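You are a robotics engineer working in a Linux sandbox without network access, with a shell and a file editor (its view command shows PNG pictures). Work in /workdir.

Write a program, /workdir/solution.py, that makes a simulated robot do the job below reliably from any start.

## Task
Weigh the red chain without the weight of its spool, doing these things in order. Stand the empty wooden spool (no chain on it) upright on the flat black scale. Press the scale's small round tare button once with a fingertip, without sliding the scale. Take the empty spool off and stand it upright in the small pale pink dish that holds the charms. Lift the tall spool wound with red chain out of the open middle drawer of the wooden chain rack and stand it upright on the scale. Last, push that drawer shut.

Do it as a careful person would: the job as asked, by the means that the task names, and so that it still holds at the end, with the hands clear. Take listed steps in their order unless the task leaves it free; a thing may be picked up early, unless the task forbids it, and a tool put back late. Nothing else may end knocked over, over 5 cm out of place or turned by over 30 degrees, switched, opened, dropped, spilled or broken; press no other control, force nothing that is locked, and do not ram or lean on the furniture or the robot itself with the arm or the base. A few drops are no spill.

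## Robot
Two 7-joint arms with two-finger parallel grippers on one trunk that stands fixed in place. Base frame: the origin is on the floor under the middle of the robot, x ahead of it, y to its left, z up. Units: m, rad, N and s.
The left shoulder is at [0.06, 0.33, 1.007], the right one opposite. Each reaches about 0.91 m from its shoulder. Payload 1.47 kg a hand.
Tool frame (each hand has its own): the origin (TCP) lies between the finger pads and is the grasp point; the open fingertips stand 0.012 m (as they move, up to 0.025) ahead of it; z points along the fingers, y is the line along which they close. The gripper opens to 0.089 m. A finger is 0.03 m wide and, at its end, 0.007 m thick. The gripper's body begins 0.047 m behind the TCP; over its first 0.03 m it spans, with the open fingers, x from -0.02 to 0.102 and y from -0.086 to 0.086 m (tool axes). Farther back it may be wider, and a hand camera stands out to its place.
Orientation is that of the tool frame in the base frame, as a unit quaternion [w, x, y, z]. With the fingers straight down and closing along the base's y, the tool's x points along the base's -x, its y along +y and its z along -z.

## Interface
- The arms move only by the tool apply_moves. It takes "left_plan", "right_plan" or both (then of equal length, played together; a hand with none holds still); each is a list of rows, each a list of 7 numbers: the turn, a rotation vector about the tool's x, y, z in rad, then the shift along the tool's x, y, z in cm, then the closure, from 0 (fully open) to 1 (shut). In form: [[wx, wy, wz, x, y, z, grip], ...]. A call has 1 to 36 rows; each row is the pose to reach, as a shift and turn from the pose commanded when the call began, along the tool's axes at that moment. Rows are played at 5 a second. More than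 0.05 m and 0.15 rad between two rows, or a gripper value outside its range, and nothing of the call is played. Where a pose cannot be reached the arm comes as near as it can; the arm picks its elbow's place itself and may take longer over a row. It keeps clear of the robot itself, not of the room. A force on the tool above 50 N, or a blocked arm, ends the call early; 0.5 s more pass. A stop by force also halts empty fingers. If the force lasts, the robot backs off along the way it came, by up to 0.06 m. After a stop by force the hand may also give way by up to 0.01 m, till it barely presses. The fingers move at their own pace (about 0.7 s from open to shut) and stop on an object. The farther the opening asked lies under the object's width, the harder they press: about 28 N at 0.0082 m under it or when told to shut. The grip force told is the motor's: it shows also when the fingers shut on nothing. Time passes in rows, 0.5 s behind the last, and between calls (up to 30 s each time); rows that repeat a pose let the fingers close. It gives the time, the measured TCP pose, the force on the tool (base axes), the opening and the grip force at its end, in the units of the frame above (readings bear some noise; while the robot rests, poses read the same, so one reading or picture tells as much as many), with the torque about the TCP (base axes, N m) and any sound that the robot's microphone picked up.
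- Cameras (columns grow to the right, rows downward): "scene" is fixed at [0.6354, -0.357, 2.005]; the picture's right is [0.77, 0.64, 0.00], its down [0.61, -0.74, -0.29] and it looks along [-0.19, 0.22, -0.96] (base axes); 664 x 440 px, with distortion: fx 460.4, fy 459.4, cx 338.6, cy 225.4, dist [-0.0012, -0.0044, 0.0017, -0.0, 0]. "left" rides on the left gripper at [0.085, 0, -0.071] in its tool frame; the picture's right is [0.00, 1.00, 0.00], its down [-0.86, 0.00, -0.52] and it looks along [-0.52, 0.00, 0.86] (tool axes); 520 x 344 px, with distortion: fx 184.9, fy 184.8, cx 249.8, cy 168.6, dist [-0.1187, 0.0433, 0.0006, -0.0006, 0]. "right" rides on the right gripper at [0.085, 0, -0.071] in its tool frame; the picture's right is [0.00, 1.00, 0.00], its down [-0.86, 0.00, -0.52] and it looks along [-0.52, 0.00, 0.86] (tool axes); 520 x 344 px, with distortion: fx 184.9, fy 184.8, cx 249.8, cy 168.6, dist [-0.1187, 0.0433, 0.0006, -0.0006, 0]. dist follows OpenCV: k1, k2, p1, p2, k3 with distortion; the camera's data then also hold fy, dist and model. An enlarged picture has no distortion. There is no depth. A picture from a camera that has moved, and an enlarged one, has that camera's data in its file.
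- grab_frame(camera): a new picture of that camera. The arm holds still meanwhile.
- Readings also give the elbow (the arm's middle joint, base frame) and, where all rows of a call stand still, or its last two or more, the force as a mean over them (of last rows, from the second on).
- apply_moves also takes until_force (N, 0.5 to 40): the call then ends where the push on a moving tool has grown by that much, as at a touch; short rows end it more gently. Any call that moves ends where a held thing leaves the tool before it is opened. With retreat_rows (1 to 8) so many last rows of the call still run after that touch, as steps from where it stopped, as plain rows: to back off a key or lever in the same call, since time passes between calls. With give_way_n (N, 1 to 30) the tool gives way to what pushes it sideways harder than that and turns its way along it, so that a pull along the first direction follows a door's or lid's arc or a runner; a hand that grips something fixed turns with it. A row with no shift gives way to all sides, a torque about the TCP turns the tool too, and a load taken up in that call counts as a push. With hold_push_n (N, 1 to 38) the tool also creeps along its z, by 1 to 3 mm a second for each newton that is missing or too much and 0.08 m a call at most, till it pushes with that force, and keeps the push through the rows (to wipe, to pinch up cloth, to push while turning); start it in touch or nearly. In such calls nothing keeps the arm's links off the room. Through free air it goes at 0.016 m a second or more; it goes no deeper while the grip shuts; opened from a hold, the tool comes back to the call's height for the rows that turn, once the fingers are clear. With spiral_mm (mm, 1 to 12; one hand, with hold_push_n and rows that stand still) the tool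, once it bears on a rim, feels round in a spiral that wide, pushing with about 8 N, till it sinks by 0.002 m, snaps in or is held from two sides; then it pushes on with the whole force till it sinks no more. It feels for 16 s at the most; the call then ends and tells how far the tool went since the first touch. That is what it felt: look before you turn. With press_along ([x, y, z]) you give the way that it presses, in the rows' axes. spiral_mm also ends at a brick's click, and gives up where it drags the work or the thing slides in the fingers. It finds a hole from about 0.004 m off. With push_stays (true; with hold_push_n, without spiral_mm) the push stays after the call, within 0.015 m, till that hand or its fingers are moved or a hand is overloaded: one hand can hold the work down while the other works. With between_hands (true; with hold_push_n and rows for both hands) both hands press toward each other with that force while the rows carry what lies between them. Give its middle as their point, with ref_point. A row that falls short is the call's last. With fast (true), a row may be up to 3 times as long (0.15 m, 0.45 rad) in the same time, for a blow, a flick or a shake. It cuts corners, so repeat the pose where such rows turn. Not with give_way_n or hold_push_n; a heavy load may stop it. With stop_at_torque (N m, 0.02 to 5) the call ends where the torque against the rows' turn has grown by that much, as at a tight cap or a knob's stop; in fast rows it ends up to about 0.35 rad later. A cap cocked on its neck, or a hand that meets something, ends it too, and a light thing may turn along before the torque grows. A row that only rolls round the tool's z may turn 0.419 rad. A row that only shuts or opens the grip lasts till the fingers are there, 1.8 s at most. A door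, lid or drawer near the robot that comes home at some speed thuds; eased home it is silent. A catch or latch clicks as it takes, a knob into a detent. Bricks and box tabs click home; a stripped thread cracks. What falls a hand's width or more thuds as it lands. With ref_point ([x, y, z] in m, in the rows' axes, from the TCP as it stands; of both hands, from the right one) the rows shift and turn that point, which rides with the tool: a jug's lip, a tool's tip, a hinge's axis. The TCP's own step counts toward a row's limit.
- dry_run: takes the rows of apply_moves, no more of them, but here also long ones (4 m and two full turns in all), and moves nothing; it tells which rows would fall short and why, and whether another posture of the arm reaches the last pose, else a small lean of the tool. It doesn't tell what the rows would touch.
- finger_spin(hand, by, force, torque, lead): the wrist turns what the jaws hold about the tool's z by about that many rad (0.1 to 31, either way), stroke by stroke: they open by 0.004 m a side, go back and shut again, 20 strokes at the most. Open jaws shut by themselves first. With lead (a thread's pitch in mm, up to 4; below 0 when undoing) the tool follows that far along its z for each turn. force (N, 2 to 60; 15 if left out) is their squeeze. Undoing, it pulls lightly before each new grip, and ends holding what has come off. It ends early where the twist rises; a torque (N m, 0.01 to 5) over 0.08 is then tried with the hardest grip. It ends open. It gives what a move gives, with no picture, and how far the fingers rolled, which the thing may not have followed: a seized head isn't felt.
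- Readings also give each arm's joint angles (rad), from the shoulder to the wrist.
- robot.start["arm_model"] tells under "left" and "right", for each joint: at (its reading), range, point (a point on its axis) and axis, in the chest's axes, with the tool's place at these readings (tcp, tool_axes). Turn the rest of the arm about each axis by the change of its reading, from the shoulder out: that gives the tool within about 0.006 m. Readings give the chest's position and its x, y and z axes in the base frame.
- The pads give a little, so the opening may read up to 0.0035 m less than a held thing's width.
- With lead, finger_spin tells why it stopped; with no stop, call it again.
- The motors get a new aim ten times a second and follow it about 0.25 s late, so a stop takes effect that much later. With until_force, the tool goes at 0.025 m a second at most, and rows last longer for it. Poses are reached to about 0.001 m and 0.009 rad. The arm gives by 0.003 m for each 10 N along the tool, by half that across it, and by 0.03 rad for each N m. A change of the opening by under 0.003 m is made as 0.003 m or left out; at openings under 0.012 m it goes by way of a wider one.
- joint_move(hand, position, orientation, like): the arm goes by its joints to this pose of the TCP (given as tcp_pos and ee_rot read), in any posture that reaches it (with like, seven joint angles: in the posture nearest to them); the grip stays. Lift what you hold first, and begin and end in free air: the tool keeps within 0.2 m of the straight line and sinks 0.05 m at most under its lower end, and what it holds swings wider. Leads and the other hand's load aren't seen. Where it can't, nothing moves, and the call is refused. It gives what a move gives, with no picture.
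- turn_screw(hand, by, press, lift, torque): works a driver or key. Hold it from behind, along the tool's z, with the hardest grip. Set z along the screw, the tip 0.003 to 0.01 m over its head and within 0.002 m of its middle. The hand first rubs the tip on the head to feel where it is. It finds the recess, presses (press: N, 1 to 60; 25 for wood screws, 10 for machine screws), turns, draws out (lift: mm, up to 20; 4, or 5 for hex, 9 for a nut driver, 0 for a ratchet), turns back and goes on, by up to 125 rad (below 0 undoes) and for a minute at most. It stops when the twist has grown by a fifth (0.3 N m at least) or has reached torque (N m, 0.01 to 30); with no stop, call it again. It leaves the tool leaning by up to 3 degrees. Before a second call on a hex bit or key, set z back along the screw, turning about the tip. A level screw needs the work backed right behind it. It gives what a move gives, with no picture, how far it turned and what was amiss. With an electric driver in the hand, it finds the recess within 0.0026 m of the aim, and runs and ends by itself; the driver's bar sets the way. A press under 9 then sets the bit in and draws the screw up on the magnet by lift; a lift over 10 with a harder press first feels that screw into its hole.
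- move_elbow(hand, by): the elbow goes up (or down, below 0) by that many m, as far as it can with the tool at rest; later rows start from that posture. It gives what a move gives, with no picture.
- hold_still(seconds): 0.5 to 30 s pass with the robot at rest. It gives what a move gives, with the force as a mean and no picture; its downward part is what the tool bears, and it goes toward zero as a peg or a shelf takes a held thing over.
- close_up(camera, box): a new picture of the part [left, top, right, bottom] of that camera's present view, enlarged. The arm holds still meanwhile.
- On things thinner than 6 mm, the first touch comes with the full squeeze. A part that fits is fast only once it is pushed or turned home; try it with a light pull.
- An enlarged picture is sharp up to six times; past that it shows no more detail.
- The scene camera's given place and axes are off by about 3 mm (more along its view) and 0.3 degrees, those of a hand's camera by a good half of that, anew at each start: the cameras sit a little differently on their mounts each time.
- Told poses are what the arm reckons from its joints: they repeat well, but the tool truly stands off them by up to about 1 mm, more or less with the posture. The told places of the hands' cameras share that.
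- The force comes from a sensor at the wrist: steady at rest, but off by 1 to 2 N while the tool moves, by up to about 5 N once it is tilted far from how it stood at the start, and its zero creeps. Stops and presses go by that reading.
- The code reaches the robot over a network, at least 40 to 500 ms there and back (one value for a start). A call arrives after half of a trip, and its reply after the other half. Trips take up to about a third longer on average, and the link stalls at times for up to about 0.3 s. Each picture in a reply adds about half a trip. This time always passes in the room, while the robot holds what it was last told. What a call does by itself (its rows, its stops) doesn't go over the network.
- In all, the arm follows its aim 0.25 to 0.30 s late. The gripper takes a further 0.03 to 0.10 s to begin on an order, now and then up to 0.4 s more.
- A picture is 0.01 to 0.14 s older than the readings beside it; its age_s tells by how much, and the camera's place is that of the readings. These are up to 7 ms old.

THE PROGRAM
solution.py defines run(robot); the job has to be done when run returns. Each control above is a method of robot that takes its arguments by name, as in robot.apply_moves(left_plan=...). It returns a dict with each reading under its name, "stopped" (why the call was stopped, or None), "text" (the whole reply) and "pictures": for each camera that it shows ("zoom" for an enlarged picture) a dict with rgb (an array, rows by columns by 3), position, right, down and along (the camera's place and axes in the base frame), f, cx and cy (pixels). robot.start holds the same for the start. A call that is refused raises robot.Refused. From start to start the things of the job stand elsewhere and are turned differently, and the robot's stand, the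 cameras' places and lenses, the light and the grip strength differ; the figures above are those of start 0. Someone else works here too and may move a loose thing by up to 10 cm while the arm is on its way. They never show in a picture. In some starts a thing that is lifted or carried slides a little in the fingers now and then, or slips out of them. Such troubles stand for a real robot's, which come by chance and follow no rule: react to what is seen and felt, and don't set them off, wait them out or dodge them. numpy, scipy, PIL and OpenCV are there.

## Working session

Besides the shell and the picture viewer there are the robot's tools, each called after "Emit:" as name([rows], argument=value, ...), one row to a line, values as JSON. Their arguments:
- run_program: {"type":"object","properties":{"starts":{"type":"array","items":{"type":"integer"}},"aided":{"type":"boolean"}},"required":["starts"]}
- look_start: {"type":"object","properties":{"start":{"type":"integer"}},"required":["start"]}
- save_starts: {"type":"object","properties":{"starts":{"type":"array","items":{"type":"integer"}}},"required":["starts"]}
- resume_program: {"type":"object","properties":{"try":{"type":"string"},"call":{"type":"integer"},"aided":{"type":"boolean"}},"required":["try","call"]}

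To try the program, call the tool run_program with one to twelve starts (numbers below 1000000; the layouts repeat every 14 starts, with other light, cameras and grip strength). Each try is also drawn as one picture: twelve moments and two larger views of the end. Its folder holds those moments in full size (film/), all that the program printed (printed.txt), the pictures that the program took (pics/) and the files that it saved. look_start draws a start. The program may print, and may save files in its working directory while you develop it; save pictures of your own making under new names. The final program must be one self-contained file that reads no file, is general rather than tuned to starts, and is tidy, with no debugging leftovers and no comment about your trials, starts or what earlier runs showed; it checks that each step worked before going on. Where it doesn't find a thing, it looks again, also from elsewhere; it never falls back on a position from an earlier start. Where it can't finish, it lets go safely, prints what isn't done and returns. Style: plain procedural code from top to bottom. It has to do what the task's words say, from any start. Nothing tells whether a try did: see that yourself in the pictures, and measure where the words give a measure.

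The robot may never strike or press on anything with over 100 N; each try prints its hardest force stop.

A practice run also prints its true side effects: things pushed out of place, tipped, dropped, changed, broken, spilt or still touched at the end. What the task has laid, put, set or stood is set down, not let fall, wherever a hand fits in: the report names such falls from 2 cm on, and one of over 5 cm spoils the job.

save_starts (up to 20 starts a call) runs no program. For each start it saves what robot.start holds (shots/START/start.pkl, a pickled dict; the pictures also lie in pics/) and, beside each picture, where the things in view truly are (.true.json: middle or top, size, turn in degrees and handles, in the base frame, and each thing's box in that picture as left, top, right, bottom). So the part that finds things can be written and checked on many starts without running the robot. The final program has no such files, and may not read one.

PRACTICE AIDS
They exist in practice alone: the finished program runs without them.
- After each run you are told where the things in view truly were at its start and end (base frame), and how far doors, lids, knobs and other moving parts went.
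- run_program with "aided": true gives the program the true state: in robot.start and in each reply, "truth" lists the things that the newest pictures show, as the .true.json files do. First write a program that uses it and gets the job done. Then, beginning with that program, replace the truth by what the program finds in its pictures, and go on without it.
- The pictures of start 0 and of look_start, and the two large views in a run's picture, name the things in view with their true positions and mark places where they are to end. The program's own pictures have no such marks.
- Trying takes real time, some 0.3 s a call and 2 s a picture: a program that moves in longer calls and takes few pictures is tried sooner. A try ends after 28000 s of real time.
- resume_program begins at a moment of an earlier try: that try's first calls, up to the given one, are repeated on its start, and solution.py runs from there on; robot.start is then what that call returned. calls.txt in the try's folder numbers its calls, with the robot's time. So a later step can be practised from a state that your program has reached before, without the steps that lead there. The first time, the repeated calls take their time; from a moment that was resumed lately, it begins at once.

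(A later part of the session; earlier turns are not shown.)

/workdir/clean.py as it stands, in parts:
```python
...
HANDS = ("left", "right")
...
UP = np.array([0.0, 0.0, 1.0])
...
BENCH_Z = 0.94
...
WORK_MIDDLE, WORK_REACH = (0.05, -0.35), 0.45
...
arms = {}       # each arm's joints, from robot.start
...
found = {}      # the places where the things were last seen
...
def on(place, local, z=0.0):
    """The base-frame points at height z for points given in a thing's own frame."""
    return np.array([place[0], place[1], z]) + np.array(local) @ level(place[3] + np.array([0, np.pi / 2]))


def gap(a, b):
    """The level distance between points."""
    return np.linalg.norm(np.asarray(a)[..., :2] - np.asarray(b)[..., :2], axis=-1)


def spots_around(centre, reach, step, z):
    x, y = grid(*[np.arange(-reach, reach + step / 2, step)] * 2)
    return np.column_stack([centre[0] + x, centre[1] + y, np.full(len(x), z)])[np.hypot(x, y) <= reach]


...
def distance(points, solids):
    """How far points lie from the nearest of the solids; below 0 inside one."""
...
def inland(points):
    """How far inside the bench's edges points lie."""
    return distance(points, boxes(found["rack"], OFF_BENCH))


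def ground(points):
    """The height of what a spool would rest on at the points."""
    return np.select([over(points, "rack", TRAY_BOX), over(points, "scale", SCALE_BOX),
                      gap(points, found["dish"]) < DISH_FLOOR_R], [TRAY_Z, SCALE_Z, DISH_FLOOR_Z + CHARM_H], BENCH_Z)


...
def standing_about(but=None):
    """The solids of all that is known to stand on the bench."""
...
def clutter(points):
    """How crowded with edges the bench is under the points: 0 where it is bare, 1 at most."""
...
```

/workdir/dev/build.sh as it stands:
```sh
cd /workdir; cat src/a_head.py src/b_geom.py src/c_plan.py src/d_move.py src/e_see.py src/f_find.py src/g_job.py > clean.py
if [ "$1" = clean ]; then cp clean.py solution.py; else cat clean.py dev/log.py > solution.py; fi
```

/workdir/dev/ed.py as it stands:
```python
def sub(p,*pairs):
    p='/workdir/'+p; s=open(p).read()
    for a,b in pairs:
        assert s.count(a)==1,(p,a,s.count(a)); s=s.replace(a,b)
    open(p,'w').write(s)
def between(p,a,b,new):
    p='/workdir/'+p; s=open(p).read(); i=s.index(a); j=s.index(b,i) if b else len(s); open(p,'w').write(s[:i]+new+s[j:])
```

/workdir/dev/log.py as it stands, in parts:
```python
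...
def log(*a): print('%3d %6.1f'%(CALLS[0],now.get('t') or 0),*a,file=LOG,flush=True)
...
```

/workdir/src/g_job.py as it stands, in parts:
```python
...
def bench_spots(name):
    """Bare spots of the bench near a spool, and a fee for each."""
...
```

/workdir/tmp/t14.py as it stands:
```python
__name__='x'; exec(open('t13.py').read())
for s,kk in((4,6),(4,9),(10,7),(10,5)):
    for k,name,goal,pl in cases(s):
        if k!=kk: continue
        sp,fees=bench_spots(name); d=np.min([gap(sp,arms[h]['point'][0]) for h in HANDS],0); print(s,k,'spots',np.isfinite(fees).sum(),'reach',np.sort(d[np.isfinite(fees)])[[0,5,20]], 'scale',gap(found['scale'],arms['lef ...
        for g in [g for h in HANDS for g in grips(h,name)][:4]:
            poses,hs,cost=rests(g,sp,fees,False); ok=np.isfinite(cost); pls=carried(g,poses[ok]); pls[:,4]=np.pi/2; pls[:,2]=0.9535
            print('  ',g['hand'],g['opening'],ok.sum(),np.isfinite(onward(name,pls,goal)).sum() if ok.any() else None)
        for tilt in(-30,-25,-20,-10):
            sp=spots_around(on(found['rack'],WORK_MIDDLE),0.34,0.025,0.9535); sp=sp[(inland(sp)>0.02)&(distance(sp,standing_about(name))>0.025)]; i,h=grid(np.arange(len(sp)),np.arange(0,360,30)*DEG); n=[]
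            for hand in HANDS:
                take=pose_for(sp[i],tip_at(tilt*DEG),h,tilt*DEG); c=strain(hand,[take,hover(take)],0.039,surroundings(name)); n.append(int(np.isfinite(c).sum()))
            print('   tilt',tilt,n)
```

```bash
cd /workdir && PYTHONPATH=dev python - <<'E'
from ed import *
between('src/g_job.py','def bench_spots','def rests','''def bench_spots(name):
    """Bare spots of the bench near a spool and in easy reach, and a fee for each."""
    spots = spots_around(on(found["rack"], WORK_MIDDLE), 0.34, 0.025, BENCH_Z)
    free, margin = distance(spots + 0.01 * UP, standing_about(name)), inland(spots)
    stretch = np.min([gap(spots, arms[hand]["point"][0]) for hand in HANDS], axis=0)
    fees = (4 * clutter(spots) + 3 * gap(spots, found[name]) + 15 * np.maximum(stretch - 0.6, 0)
            + 3 * np.exp(-np.abs(free) / 0.025) + 3 * np.exp(-np.abs(margin) / 0.04))
    fees[(free < 0.028) | (margin < 0.03) | (ground(spots) > BENCH_Z)] = np.inf
    best = np.argsort(fees)[:90]
    return spots[best], fees[best]


''')
E
cd tmp; (OMP_NUM_THREADS=1 python t13.py 0 1 2 3 4 5 6 > o1 2>&1 &  OMP_NUM_THREADS=1 python t13.py 7 8 9 10 11 12 13 > o2 2>&1; wait); cut -c1-220 o1 o2; OMP_NUM_THREADS=1 python t14.py | grep -v "  tilt"
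```

```text
1 6 empty scale [ 0.654 -0.463  0.953  2.134  1.571] rack [ 0.008 -0.364] dish 0.195 free 0.019 reach [0.99, 0.61] []
2 4 empty dish [ 0.793 -0.465  0.953 -2.483  1.571] rack [ 0.097 -0.416] dish 0.069 free 0.021 reach [1.08, 0.75] []
5 7 empty dish [ 0.761 -0.22   0.953 -0.129  1.571] rack [ 0.165 -0.321] dish 0.079 free 0.013 reach [0.89, 0.71] []
bad 3
8 4 empty dish [ 0.784  0.388  0.953 -1.406  1.571] rack [ 0.132 -0.231] dish 0.093 free 0.038 reach [0.73, 1.02] []
9 8 red scale [0.637 0.365 0.971 0.595 1.571] rack [ 0.112 -0.092] dish 0.473 free 0.017 reach [0.58, 0.9] []
10 9 empty scale [ 0.684  0.316  0.979 -0.271  3.142] rack [ 0.061 -0.162] dish 0.348 free 0.025 reach [0.62, 0.9] [('l', 0.048), ('l', 0.048), ('l', 0.048), ('r', 0.048)]
13 3 empty scale [ 0.751 -0.118  0.971 -2.951  1.571] rack [ 0.105 -0.069] dish 0.297 free 0.017 reach [0.82, 0.72] []
bad 4
4 6 spots 90 reach [0.591 0.622 0.669] scale 0.5270911116685615
   left 0.039 648 21
   left 0.039 1019 9
   left 0.033 781 16
   left 0.033 1008 9
4 9 spots 90 reach [0.591 0.622 0.664] scale 0.5270911116685615
   left 0.048 160 1
   left 0.048 280 3
   left 0.048 245 2
   right 0.048 12 0
10 7 spots 90 reach [0.627 0.672 0.716] scale 0.5930826333657055
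   left 0.033 105 15
   left 0.033 393 5
   left 0.033 533 0
   left 0.033 711 0
10 5 spots 90 reach [0.627 0.672 0.717] scale 0.5930826333657055
   left 0.039 499 0
   left 0.033 508 0
   left 0.033 647 0
   left 0.039 97 0
```

```bash
cd /workdir && sh dev/build.sh && cat > dev/sum.sh <<'E'
# sum.sh RUNPREFIX : slips, misses and odd events of each try
for d in /workdir/runs/$1*; do echo "$(basename $d) slips $(grep -c SLIPPED $d/log.txt) misses $(grep -c 'SEE.*False' $d/log.txt) nopick $(grep -c 'pick .*False' $d/log.txt) noroute $(grep -c 'plan_route.*False' $d/log.txt) clicks $(grep -c CLICK $d/log.txt) thud $(grep -c THUD $d/log.txt) moved $(grep SEE $d/log.txt | grep -cE 'shift ([2-9][0-9]|[0-9]{3})') $(grep likeness $d/log.txt | awk '{printf "%.2f ",$5}') $(head -c 70 $d/printed.txt | head -1)"; done
E
sh dev/sum.sh 017
```

```text
017_start20 slips 1 misses 2 nopick 0 noroute 0 clicks 2 thud 0 moved 1 0.24  Done.
017_start26 slips 0 misses 0 nopick 0 noroute 0 clicks 2 thud 0 moved 0  Done.
017_start35 slips 1 misses 9 nopick 0 noroute 0 clicks 2 thud 0 moved 3 0.81  Done.
017_start36 slips 0 misses 1 nopick 0 noroute 0 clicks 2 thud 0 moved 0  Done.
017_start41 slips 1 misses 10 nopick 0 noroute 0 clicks 1 thud 0 moved 0  Stopped: the red spool is nowhere to be seen. Not done: stand the red 
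017_start42 slips 0 misses 0 nopick 0 noroute 0 clicks 2 thud 0 moved 0  Done.
```

Emit:
run_program(starts=[20,43,44,45,46,47,48,49,50,51], aided=true)

```text
start 20: the program ran to its end; ended at 223 s after 101 calls; force stops 0; side effects: none; picture: runs/018_start20/film.png
truly, at the start (base frame, m): empty spool middle [0.488, -0.265, 0.962], turned -140.0 degrees; bench scale pan top [0.782, 0.121, 0.958], turned -61.0 degrees; bench scale tare button middle [0.718, 0.022, 0.959], slid to -0.0 (shut 0.0, open 0.002); charm dish top [0.834, -0.125, 0.944], turned 99.0 degrees; red enamel chain spool middle [0.646, 0.402, 1.109], turned -90.0 degrees; middle chain drawer middle [0.621, 0.459, 1.106], slid to 0.125 (shut 0.0, open 0.125); bench scale middle [0.766, 0.112, 0.949], turned -61.0 degrees; green bead chain middle [0.579, 0.355, 1.123]; blue enamel chain middle [0.579, 0.375, 1.124]; red enamel chain middle [0.58, 0.395, 1.125]; rainbow enamel chain middle [0.58, 0.415, 1.127]
truly, at the end (base frame, m): empty spool middle [0.834, -0.122, 0.968], turned -58.0 degrees; bench scale pan top [0.782, 0.121, 0.958], turned -61.0 degrees; bench scale tare button middle [0.718, 0.022, 0.959], slid to -0.0 (shut 0.0, open 0.002); charm dish top [0.834, -0.125, 0.944], turned 99.0 degrees; red enamel chain spool middle [0.786, 0.119, 0.987], turned -106.0 degrees; middle chain drawer middle [0.746, 0.459, 1.106], slid to 0.0 (shut 0.0, open 0.125); bench scale middle [0.766, 0.112, 0.949], turned -61.0 degrees; gold rolo chain middle [0.705, 0.493, 1.124]; gold figaro chain middle [0.705, 0.473, 1.125]; gold wheat chain middle [0.705, 0.515, 1.127]; gold ring chain middle [0.705, 0.553, 1.125]
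truly, parts that move: bench scale tare button slides from 0 (shut) to 2 (open) mm: -0 at the start, -0 to -0 on the way, -0 at the end; middle chain drawer slides from 0 (shut) to 125 (open) mm: 125 at the start, -0 to 125 on the way, 0 at the end
Done.

start 43: the program ran to its end; ended at 228 s after 115 calls; force stops 0; side effects: none; picture: runs/018_start43/film.png
truly, at the start (base frame, m): empty spool middle [0.486, -0.643, 0.962], turned -53.0 degrees; bench scale pan top [0.774, -0.361, 0.958], turned -29.0 degrees; bench scale tare button middle [0.772, -0.479, 0.959], slid to -0.0 (shut 0.0, open 0.002); charm dish top [0.61, -0.653, 0.944], turned -94.0 degrees; red enamel chain spool middle [0.646, 0.052, 1.109], turned -90.0 degrees; middle chain drawer middle [0.621, 0.109, 1.106], slid to 0.125 (shut 0.0, open 0.125); bench scale middle [0.765, -0.377, 0.949], turned -29.0 degrees; double gold curb chain middle [0.58, 0.264, 1.128]; gold ring chain middle [0.58, 0.203, 1.125]; gold wheat chain middle [0.58, 0.165, 1.127]; gold rolo chain middle [0.579, 0.143, 1.124]; gold figaro chain middle [0.58, 0.123, 1.125]; gold bar chain spool middle [0.644, 0.26, 1.102], turned -90.0 degrees; green enamel chain middle [0.58, 0.104, 1.126]; posy of silk roses middle [0.663, 0.451, 1.121], turned -90.0 degrees; gold ring chain spool middle [0.65, 0.223, 1.102], turned -90.0 degrees
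truly, at the end (base frame, m): empty spool middle [0.612, -0.652, 0.968], turned 27.0 degrees; bench scale pan top [0.774, -0.361, 0.958], turned -29.0 degrees; bench scale tare button middle [0.772, -0.479, 0.959], slid to -0.0 (shut 0.0, open 0.002); charm dish top [0.61, -0.653, 0.944], turned -94.0 degrees; red enamel chain spool middle [0.774, -0.361, 0.987], turned -96.0 degrees; middle chain drawer middle [0.746, 0.109, 1.106], slid to -0.0 (shut 0.0, open 0.125); bench scale middle [0.765, -0.377, 0.949], turned -29.0 degrees; posy of silk roses middle [0.663, 0.451, 1.121], turned -90.0 degrees
truly, parts that move: bench scale tare button slides from 0 (shut) to 2 (open) mm: -0 at the start, -0 to -0 on the way, -0 at the end; middle chain drawer slides from 0 (shut) to 125 (open) mm: 125 at the start, -0 to 125 on the way, -0 at the end; bottom chain drawer slides from 0 (shut) to 125 (open) mm: 0 at the start, 0 to 0 on the way, 0 at the end; top chain drawer slides from 0 (shut) to 125 (open) mm: 0 at the start, 0 to 0 on the way, 0 at the end
Done.

start 44: the program ran to its end; ended at 194 s after 95 calls; force stops 0; side effects: none; picture: runs/018_start44/film.png
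truly, at the start (base frame, m): empty spool middle [0.59, -0.421, 0.962], turned -18.0 degrees; bench scale pan top [0.715, -0.158, 0.958], turned 10.0 degrees; bench scale tare button middle [0.787, -0.251, 0.959], slid to -0.0 (shut 0.0, open 0.002); charm dish top [0.732, -0.433, 0.944], turned -27.0 degrees; red enamel chain spool middle [0.696, 0.102, 1.109], turned -90.0 degrees; middle chain drawer middle [0.671, 0.159, 1.106], slid to 0.125 (shut 0.0, open 0.125); bench scale middle [0.718, -0.176, 0.949], turned 10.0 degrees; green bead chain middle [0.629, 0.055, 1.123]; blue enamel chain middle [0.629, 0.075, 1.124]; red enamel chain middle [0.63, 0.095, 1.125]; rainbow enamel chain middle [0.63, 0.115, 1.127]; green enamel chain middle [0.63, 0.154, 1.126]; gold figaro chain middle [0.63, 0.173, 1.125]; gold rolo chain middle [0.629, 0.193, 1.124]; gold wheat chain middle [0.63, 0.215, 1.127]; gold ring chain middle [0.63, 0.253, 1.125]
truly, at the end (base frame, m): empty spool middle [0.732, -0.437, 0.968], turned -21.0 degrees; bench scale pan top [0.715, -0.158, 0.958], turned 10.0 degrees; bench scale tare button middle [0.787, -0.251, 0.959], slid to -0.0 (shut 0.0, open 0.002); charm dish top [0.732, -0.433, 0.944], turned -27.0 degrees; red enamel chain spool middle [0.688, -0.161, 0.987], turned -129.0 degrees; middle chain drawer middle [0.796, 0.159, 1.106], slid to 0.0 (shut 0.0, open 0.125); bench scale middle [0.718, -0.176, 0.949], turned 10.0 degrees
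truly, parts that move: bench scale tare button slides from 0 (shut) to 2 (open) mm: -0 at the start, -0 to -0 on the way, -0 at the end; middle chain drawer slides from 0 (shut) to 125 (open) mm: 125 at the start, -0 to 125 on the way, 0 at the end
Done.

start 45: the program ran to its end; ended at 203 s after 121 calls; force stops 0; side effects: none; picture: runs/018_start45/film.png
truly, at the start (base frame, m): empty spool middle [0.497, -0.336, 0.962], turned -172.0 degrees; bench scale pan top [0.594, 0.042, 0.958], turned 81.0 degrees; bench scale tare button middle [0.706, 0.079, 0.959], slid to -0.0 (shut 0.0, open 0.002); charm dish top [0.857, -0.156, 0.944], turned 33.0 degrees; red enamel chain spool middle [0.596, 0.352, 1.109], turned -90.0 degrees; middle chain drawer middle [0.571, 0.409, 1.106], slid to 0.125 (shut 0.0, open 0.125); bench scale middle [0.612, 0.039, 0.949], turned 81.0 degrees; pink bead chain middle [0.53, 0.286, 1.124]; green bead chain middle [0.529, 0.305, 1.123]; blue enamel chain middle [0.529, 0.325, 1.124]; red enamel chain middle [0.53, 0.345, 1.125]; rainbow enamel chain middle [0.53, 0.365, 1.127]; green enamel chain middle [0.53, 0.404, 1.126]; gold figaro chain middle [0.53, 0.423, 1.125]; pink bead chain spool middle [0.63, 0.297, 1.102], turned -90.0 degrees; rose gold heart chain middle [0.69, 0.268, 1.251]
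truly, at the end (base frame, m): empty spool middle [0.858, -0.152, 0.968], turned -129.0 degrees; bench scale pan top [0.594, 0.042, 0.958], turned 81.0 degrees; bench scale tare button middle [0.706, 0.079, 0.959], slid to -0.0 (shut 0.0, open 0.002); charm dish top [0.857, -0.156, 0.944], turned 33.0 degrees; red enamel chain spool middle [0.595, 0.041, 0.987], turned -119.0 degrees; middle chain drawer middle [0.696, 0.409, 1.106], slid to 0.0 (shut 0.0, open 0.125); bench scale middle [0.612, 0.039, 0.949], turned 81.0 degrees; double gold cable chain middle [0.687, 0.466, 1.232]; double paperclip chain middle [0.689, 0.447, 1.246]; gold twist chain middle [0.689, 0.426, 1.246]; gold heart chain middle [0.689, 0.406, 1.244]; long oval chain middle [0.689, 0.368, 1.245]; chunky paperclip chain middle [0.69, 0.347, 1.248]; green bead chain middle [0.654, 0.305, 1.123]; silver oval chain middle [0.633, 0.382, 0.997]; rose gold oval chain middle [0.69, 0.308, 1.249]
truly, parts that move: bench scale tare button slides from 0 (shut) to 2 (open) mm: -0 at the start, -0 to -0 on the way, -0 at the end; middle chain drawer slides from 0 (shut) to 125 (open) mm: 125 at the start, -0 to 125 on the way, 0 at the end
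Done.

start 46: the program ran to its end; ended at 179 s after 99 calls; force stops 0; side effects: none; picture: runs/018_start46/film.png
truly, at the start (base frame, m): empty spool middle [0.712, -0.081, 0.962], turned -15.0 degrees; bench scale pan top [0.6, 0.327, 0.958], turned -132.0 degrees; bench scale tare button middle [0.486, 0.355, 0.959], slid to -0.0 (shut 0.0, open 0.002); charm dish top [0.637, 0.053, 0.944], turned 133.0 degrees; red enamel chain spool middle [0.385, 0.529, 1.109], turned -45.0 degrees; middle chain drawer middle [0.327, 0.552, 1.106], slid to 0.125 (shut 0.0, open 0.125); bench scale middle [0.587, 0.339, 0.949], turned -132.0 degrees; red enamel chain middle [0.343, 0.477, 1.125]; blue enamel chain middle [0.356, 0.463, 1.124]; rainbow enamel chain middle [0.329, 0.491, 1.127]; green bead chain middle [0.37, 0.449, 1.123]; gold paperclip chain middle [0.315, 0.506, 1.127]; green enamel chain middle [0.301, 0.519, 1.126]; gold figaro chain middle [0.288, 0.532, 1.125]; gold rolo chain middle [0.273, 0.546, 1.124]; gold wheat chain middle [0.258, 0.562, 1.127]
truly, at the end (base frame, m): empty spool middle [0.639, 0.052, 0.968], turned 41.0 degrees; bench scale pan top [0.6, 0.327, 0.958], turned -132.0 degrees; bench scale tare button middle [0.486, 0.355, 0.959], slid to -0.0 (shut 0.0, open 0.002); charm dish top [0.637, 0.053, 0.944], turned 133.0 degrees; red enamel chain spool middle [0.6, 0.327, 0.987], turned -50.0 degrees; middle chain drawer middle [0.415, 0.64, 1.106], slid to 0.0 (shut 0.0, open 0.125); bench scale middle [0.587, 0.339, 0.949], turned -132.0 degrees; gold heart chain middle [0.412, 0.633, 1.244]; gold disc chain middle [0.426, 0.62, 1.248]; long oval chain middle [0.439, 0.606, 1.245]; gold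 twist chain middle [0.398, 0.647, 1.246]; green enamel chain middle [0.39, 0.607, 1.126]; chunky paperclip chain middle [0.455, 0.591, 1.248]; rainbow enamel chain middle [0.417, 0.58, 1.127]; double paperclip chain middle [0.384, 0.662, 1.246]; gold figaro chain middle [0.376, 0.621, 1.125]
truly, parts that move: bench scale tare button slides from 0 (shut) to 2 (open) mm: -0 at the start, -0 to -0 on the way, -0 at the end; middle chain drawer slides from 0 (shut) to 125 (open) mm: 125 at the start, -0 to 125 on the way, 0 at the end; bottom chain drawer slides from 0 (shut) to 125 (open) mm: 0 at the start, 0 to 0 on the way, 0 at the end
Done.

start 47: the program ran to its end; ended at 226 s after 97 calls; force stops 0; side effects: none; picture: runs/018_start47/film.png
truly, at the start (base frame, m): empty spool middle [0.499, -0.332, 0.962], turned 133.0 degrees; bench scale pan top [0.765, -0.054, 0.958], turned -36.0 degrees; bench scale tare button middle [0.747, -0.17, 0.959], slid to -0.0 (shut 0.0, open 0.002); charm dish top [0.804, -0.286, 0.944], turned -26.0 degrees; red enamel chain spool middle [0.596, 0.252, 1.109], turned -90.0 degrees; middle chain drawer middle [0.571, 0.309, 1.106], slid to 0.125 (shut 0.0, open 0.125); bench scale middle [0.754, -0.068, 0.949], turned -36.0 degrees; green bead chain middle [0.529, 0.205, 1.123]; blue enamel chain middle [0.529, 0.225, 1.124]; red enamel chain middle [0.53, 0.245, 1.125]; rainbow enamel chain middle [0.53, 0.265, 1.127]; green enamel chain middle [0.53, 0.304, 1.126]; gold figaro chain middle [0.53, 0.323, 1.125]; gold rolo chain middle [0.53, 0.343, 1.124]; pink bead chain spool middle [0.63, 0.197, 1.102], turned -90.0 degrees; gold wheat chain middle [0.53, 0.365, 1.127]
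truly, at the end (base frame, m): empty spool middle [0.804, -0.283, 0.968], turned 56.0 degrees; bench scale pan top [0.765, -0.054, 0.958], turned -36.0 degrees; bench scale tare button middle [0.747, -0.17, 0.959], slid to -0.0 (shut 0.0, open 0.002); charm dish top [0.804, -0.286, 0.944], turned -26.0 degrees; red enamel chain spool middle [0.74, -0.053, 0.987], turned -100.0 degrees; middle chain drawer middle [0.696, 0.309, 1.106], slid to 0.0 (shut 0.0, open 0.125); bench scale middle [0.754, -0.068, 0.949], turned -36.0 degrees; gold heart chain middle [0.689, 0.306, 1.244]
truly, parts that move: bench scale tare button slides from 0 (shut) to 2 (open) mm: -0 at the start, -0 to -0 on the way, -0 at the end; middle chain drawer slides from 0 (shut) to 125 (open) mm: 125 at the start, -0 to 125 on the way, 0 at the end; bottom chain drawer slides from 0 (shut) to 125 (open) mm: 0 at the start, 0 to 0 on the way, 0 at the end
Done.

start 48: the program ran to its end; ended at 214 s after 100 calls; force stops 0; side effects: none; picture: runs/018_start48/film.png
truly, at the start (base frame, m): empty spool middle [0.488, -0.265, 0.962], turned -140.0 degrees; bench scale pan top [0.782, 0.121, 0.958], turned -61.0 degrees; bench scale tare button middle [0.718, 0.022, 0.959], slid to -0.0 (shut 0.0, open 0.002); charm dish top [0.834, -0.125, 0.944], turned 99.0 degrees; red enamel chain spool middle [0.646, 0.402, 1.109], turned -90.0 degrees; middle chain drawer middle [0.621, 0.459, 1.106], slid to 0.125 (shut 0.0, open 0.125); bench scale middle [0.766, 0.112, 0.949], turned -61.0 degrees; green bead chain middle [0.579, 0.355, 1.123]; blue enamel chain middle [0.579, 0.375, 1.124]; red enamel chain middle [0.58, 0.395, 1.125]; rainbow enamel chain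 middle [0.58, 0.415, 1.127]
truly, at the end (base frame, m): empty spool middle [0.838, -0.123, 0.968], turned -58.0 degrees; bench scale pan top [0.782, 0.121, 0.958], turned -61.0 degrees; bench scale tare button middle [0.718, 0.022, 0.959], slid to -0.0 (shut 0.0, open 0.002); charm dish top [0.834, -0.125, 0.944], turned 99.0 degrees; red enamel chain spool middle [0.785, 0.12, 0.987], turned -106.0 degrees; middle chain drawer middle [0.746, 0.459, 1.106], slid to -0.0 (shut 0.0, open 0.125); bench scale middle [0.766, 0.112, 0.949], turned -61.0 degrees; gold wheat chain middle [0.705, 0.515, 1.127]
truly, parts that move: bench scale tare button slides from 0 (shut) to 2 (open) mm: -0 at the start, -0 to -0 on the way, -0 at the end; middle chain drawer slides from 0 (shut) to 125 (open) mm: 125 at the start, -0 to 125 on the way, -0 at the end
Done.

start 49: the program ran to its end; ended at 225 s after 101 calls; force stops 0; side effects: none; picture: runs/018_start49/film.png
truly, at the start (base frame, m): empty spool middle [0.481, -0.198, 0.962], turned -154.0 degrees; bench scale pan top [0.783, 0.088, 0.958], turned -81.0 degrees; bench scale tare button middle [0.689, 0.017, 0.959], slid to -0.0 (shut 0.0, open 0.002); charm dish top [0.67, -0.17, 0.944], turned -115.0 degrees; red enamel chain spool middle [0.596, 0.352, 1.109], turned -90.0 degrees; middle chain drawer middle [0.571, 0.409, 1.106], slid to 0.125 (shut 0.0, open 0.125); bench scale middle [0.765, 0.085, 0.949], turned -81.0 degrees; green bead chain middle [0.529, 0.305, 1.123]; blue enamel chain middle [0.529, 0.325, 1.124]; red enamel chain middle [0.53, 0.345, 1.125]; rainbow enamel chain middle [0.53, 0.365, 1.127]; green enamel chain middle [0.53, 0.404, 1.126]; gold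 figaro chain middle [0.53, 0.423, 1.125]; gold rolo chain middle [0.53, 0.443, 1.124]; pink bead chain spool middle [0.63, 0.297, 1.102], turned -90.0 degrees; gold wheat chain middle [0.53, 0.465, 1.127]
truly, at the end (base frame, m): empty spool middle [0.669, -0.168, 0.968], turned 3.0 degrees; bench scale pan top [0.783, 0.088, 0.958], turned -81.0 degrees; bench scale tare button middle [0.689, 0.017, 0.959], slid to -0.0 (shut 0.0, open 0.002); charm dish top [0.67, -0.17, 0.944], turned -115.0 degrees; red enamel chain spool middle [0.756, 0.088, 0.987], turned -89.0 degrees; middle chain drawer middle [0.696, 0.409, 1.106], slid to -0.0 (shut 0.0, open 0.125); bench scale middle [0.765, 0.085, 0.949], turned -81.0 degrees; two-tone chain middle [0.69, 0.526, 1.248]; gold rope chain middle [0.689, 0.567, 1.246]; posy of silk roses middle [0.614, 0.751, 1.121], turned -90.0 degrees; chunky paperclip chain middle [0.69, 0.347, 1.248]
truly, parts that move: bench scale tare button slides from 0 (shut) to 2 (open) mm: -0 at the start, -0 to -0 on the way, -0 at the end; middle chain drawer slides from 0 (shut) to 125 (open) mm: 125 at the start, -0 to 125 on the way, -0 at the end; bottom chain drawer slides from 0 (shut) to 125 (open) mm: 0 at the start, 0 to 0 on the way, 0 at the end; top chain drawer slides from 0 (shut) to 125 (open) mm: 0 at the start, 0 to 0 on the way, 0 at the end
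Done.

start 50: the program ran to its end; ended at 220 s after 102 calls; force stops 0; side effects: none; picture: runs/018_start50/film.png
truly, at the start (base frame, m): empty spool middle [0.754, 0.056, 0.962], turned -143.0 degrees; bench scale pan top [0.599, 0.388, 0.958], turned 49.0 degrees; bench scale tare button middle [0.714, 0.361, 0.959], slid to -0.0 (shut 0.0, open 0.002); charm dish top [0.862, 0.339, 0.944], turned 51.0 degrees; red enamel chain spool middle [0.42, 0.565, 1.109], turned -45.0 degrees; middle chain drawer middle [0.362, 0.587, 1.106], slid to 0.125 (shut 0.0, open 0.125); bench scale middle [0.613, 0.376, 0.949], turned 49.0 degrees; green bead chain middle [0.405, 0.484, 1.123]; blue enamel chain middle [0.392, 0.498, 1.124]; red enamel chain middle [0.378, 0.512, 1.125]; rainbow enamel chain middle [0.364, 0.527, 1.127]; gold paperclip chain middle [0.35, 0.541, 1.127]; green enamel chain middle [0.337, 0.554, 1.126]; gold figaro chain middle [0.323, 0.568, 1.125]; gold rolo chain middle [0.308, 0.582, 1.124]; gold wheat chain middle [0.293, 0.597, 1.127]
truly, at the end (base frame, m): empty spool middle [0.864, 0.337, 0.968], turned -105.0 degrees; bench scale pan top [0.599, 0.388, 0.958], turned 49.0 degrees; bench scale tare button middle [0.714, 0.361, 0.959], slid to -0.0 (shut 0.0, open 0.002); charm dish top [0.862, 0.339, 0.944], turned 51.0 degrees; red enamel chain spool middle [0.601, 0.387, 0.987], turned -45.0 degrees; middle chain drawer middle [0.45, 0.675, 1.106], slid to -0.0 (shut 0.0, open 0.125); bench scale middle [0.613, 0.376, 0.949], turned 49.0 degrees; green enamel chain middle [0.425, 0.643, 1.126]; rainbow enamel chain middle [0.453, 0.615, 1.127]; gold heart chain middle [0.447, 0.668, 1.244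]; gold figaro chain middle [0.411, 0.656, 1.125]; gold disc chain middle [0.461, 0.656, 1.248]; long oval chain middle [0.474, 0.642, 1.245]; gold twist chain middle [0.433, 0.683, 1.246]; gold rolo chain middle [0.397, 0.67, 1.124]; red enamel chain middle [0.466, 0.601, 1.125]
truly, parts that move: bench scale tare button slides from 0 (shut) to 2 (open) mm: -0 at the start, -0 to -0 on the way, -0 at the end; middle chain drawer slides from 0 (shut) to 125 (open) mm: 125 at the start, -0 to 125 on the way, -0 at the end
Stopped: the drawer won't shut. Not done: shut the drawer, check the spools.

start 51: the program ran to its end; ended at 209 s after 102 calls; force stops 0; side effects: none; picture: runs/018_start51/film.png
truly, at the start (base frame, m): empty spool middle [0.654, -0.044, 0.962], turned 90.0 degrees; bench scale pan top [0.684, 0.313, 0.958], turned 19.0 degrees; bench scale tare button middle [0.77, 0.233, 0.959], slid to -0.0 (shut 0.0, open 0.002); charm dish top [0.814, -0.073, 0.944], turned 16.0 degrees; red enamel chain spool middle [0.385, 0.458, 1.109], turned -45.0 degrees; middle chain drawer middle [0.326, 0.481, 1.106], slid to 0.125 (shut 0.0, open 0.125); bench scale middle [0.69, 0.296, 0.949], turned 19.0 degrees; pink bead chain middle [0.384, 0.365, 1.124]; turquoise bead chain middle [0.398, 0.352, 1.125]; green bead chain middle [0.37, 0.378, 1.123]; blue enamel chain middle [0.356, 0.392, 1.124]; red enamel chain middle [0.343, 0.406, 1.125]; garnet bead chain middle [0.412, 0.337, 1.124]; rainbow enamel chain middle [0.329, 0.421, 1.127]; gold paperclip chain middle [0.314, 0.435, 1.127]; green enamel chain middle [0.301, 0.448, 1.126]
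truly, at the end (base frame, m): empty spool middle [0.815, -0.076, 0.968], turned 162.0 degrees; bench scale pan top [0.684, 0.313, 0.958], turned 19.0 degrees; bench scale tare button middle [0.77, 0.233, 0.959], slid to -0.0 (shut 0.0, open 0.002); charm dish top [0.814, -0.073, 0.944], turned 16.0 degrees; red enamel chain spool middle [0.686, 0.313, 0.987], turned -32.0 degrees; middle chain drawer middle [0.415, 0.569, 1.106], slid to 0.0 (shut 0.0, open 0.125); bench scale middle [0.69, 0.296, 0.949], turned 19.0 degrees; double gold cable chain middle [0.368, 0.603, 1.232]; double paperclip chain middle [0.383, 0.591, 1.246]; gold twist chain middle [0.398, 0.577, 1.246]; gold heart chain middle [0.412, 0.562, 1.244]; gold disc chain middle [0.425, 0.55, 1.248]; long oval chain middle [0.439, 0.536, 1.245]; gold ring chain middle [0.319, 0.607, 1.125]; chunky paperclip chain middle [0.455, 0.521, 1.248]; top chain drawer middle [0.44, 0.594, 1.23], slid to 0.0 (shut 0.0, open 0.125)
truly, parts that move: bench scale tare button slides from 0 (shut) to 2 (open) mm: -0 at the start, -0 to -0 on the way, -0 at the end; middle chain drawer slides from 0 (shut) to 125 (open) mm: 125 at the start, -0 to 125 on the way, 0 at the end; welder power key slides from 0 (shut) to 2 (open) mm: -0 at the start, -0 to -0 on the way, -0 at the end; top chain drawer slides from 0 (shut) to 125 (open) mm: 0 at the start, 0 to 0 on the way, 0 at the end
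Done.
```

```bash
cd /workdir && sh dev/sum.sh 018; grep -A30 plan_push runs/018_start50/log.txt | cut -c1-150 | head -12; for s in scale dish drawer; do echo $s; grep -h "fit.* $s " runs/018*/log.txt | awk '{c=($4=="scene")?"scene":"hand"; print c,$7}' | sort | awk '{a[$1]=a[$1]" "$2} END{for(k in a){n=split(a[k],b," "); print k,n,b[1],b[2],b[3],b[4],b[int(n/2)],b[n]}}'; done; grep -h "fit scene.* drawer" runs/018*/log.txt | awk '{printf "%s ",$7}'; grep "SEE.*False" runs/018*/log.txt | cut -c1-130
```

```text
018_start20 slips 0 misses 0 nopick 0 noroute 0 clicks 2 thud 0 moved 0  Done.
018_start43 slips 0 misses 0 nopick 0 noroute 0 clicks 2 thud 0 moved 0  Done.
018_start44 slips 0 misses 0 nopick 0 noroute 0 clicks 2 thud 0 moved 0  Done.
018_start45 slips 0 misses 3 nopick 0 noroute 0 clicks 2 thud 0 moved 1  Done.
018_start46 slips 0 misses 0 nopick 0 noroute 0 clicks 2 thud 0 moved 0  Done.
018_start47 slips 0 misses 0 nopick 0 noroute 0 clicks 2 thud 0 moved 0  Done.
018_start48 slips 0 misses 0 nopick 0 noroute 0 clicks 2 thud 0 moved 0  Done.
018_start49 slips 0 misses 0 nopick 0 noroute 0 clicks 2 thud 0 moved 0  Done.
018_start50 slips 0 misses 0 nopick 0 noroute 0 clicks 2 thud 0 moved 0  Stopped: the drawer won't shut. Not done: shut the drawer, check the s
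018_start51 slips 0 misses 0 nopick 0 noroute 0 clicks 2 thud 0 moved 0  Done.
 84  159.0 plan_push [] ('left', [array([0.398, 0.366, 1.143, 0.783, 0.873]), array([0.508, 0.475, 1.143, 0.783, 0.873]), array([0.533, 0.5  , 1.143, 
 85  162.1 plan_route ['left'] True 0.4s
 86  165.1    move l 9 [0.399 0.365 1.143 0.787 0.873] miss 1.5 F [-1.   1.9  0.6] w 0.0   
 87  172.2    move l 21 [0.508 0.474 1.144 0.787 0.871] miss 2.3 F [-1.6  0.4  0.4] w 0.0   
 88  175.9    move l 19 [0.524 0.491 1.144 0.778 0.87 ] miss 14.1 F [-1.4  1.1  0.7] w 0.0 stopped in row 15 (left hand): the force CLICK 
 89  179.9    move l 16 [0.399 0.366 1.142 0.786 0.876] miss 2.9 F [-0.6  1.6  0.6] w 0.0   
 89  179.9 plan_route ['left'] True 0.5s
 90  183.5    move l 11 [0.281 0.484 1.247 0.605 0.174] miss 1.7 F [-0.1  0.6 -0.3] w 0.0   
 91  183.5       fit scene 34 drawer 0.62 0.57
 91  183.5 drawer_out [] [0.592 0.499 0.94  0.796 0.   ] 1.4s
 91  183.5 plan_push [] ('left', [array([0.468, 0.406, 1.143, 0.957, 0.873]), array([0.512, 0.472, 1.143, 0.957, 0.873]), array([0.537, 0.496, 1.143, 
 91  183.5 plan_route ['left'] True 0.5s
scale
scene 19 0.83 0.85 0.87 0.87 0.91 0.95
hand 51 0.60 0.70 0.71 0.72 0.84 0.93
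dish
scene 19 0.52 0.54 0.64 0.64 0.71 0.81
hand 20 0.64 0.64 0.68 0.69 0.74 0.84
drawer
scene 12 0.22 0.34 0.34 0.37 0.39 0.64
hand 10 0.81 0.81 0.82 0.83 0.84 0.88
0.39 0.42 0.38 0.22 0.44 0.41 0.37 0.34 0.62 0.63 0.64 0.34 runs/018_start45/log.txt: 74  129.6 SEE left red False pics 28-33 [0.593 0.351 1.102 0.    0.   ] shift 0  err [-3. -1. -7.] tilt 
runs/018_start45/log.txt: 80  129.6 SEE scene red False pics 34-39 [0.593 0.351 1.102 0.    0.   ] shift 0  err [-3. -1. -7.] tilt
runs/018_start45/log.txt: 87  134.2 SEE scene red False pics 40-45 [0.593 0.351 1.102 0.    0.   ] shift 0  err [-3. -1. -7.] tilt
```

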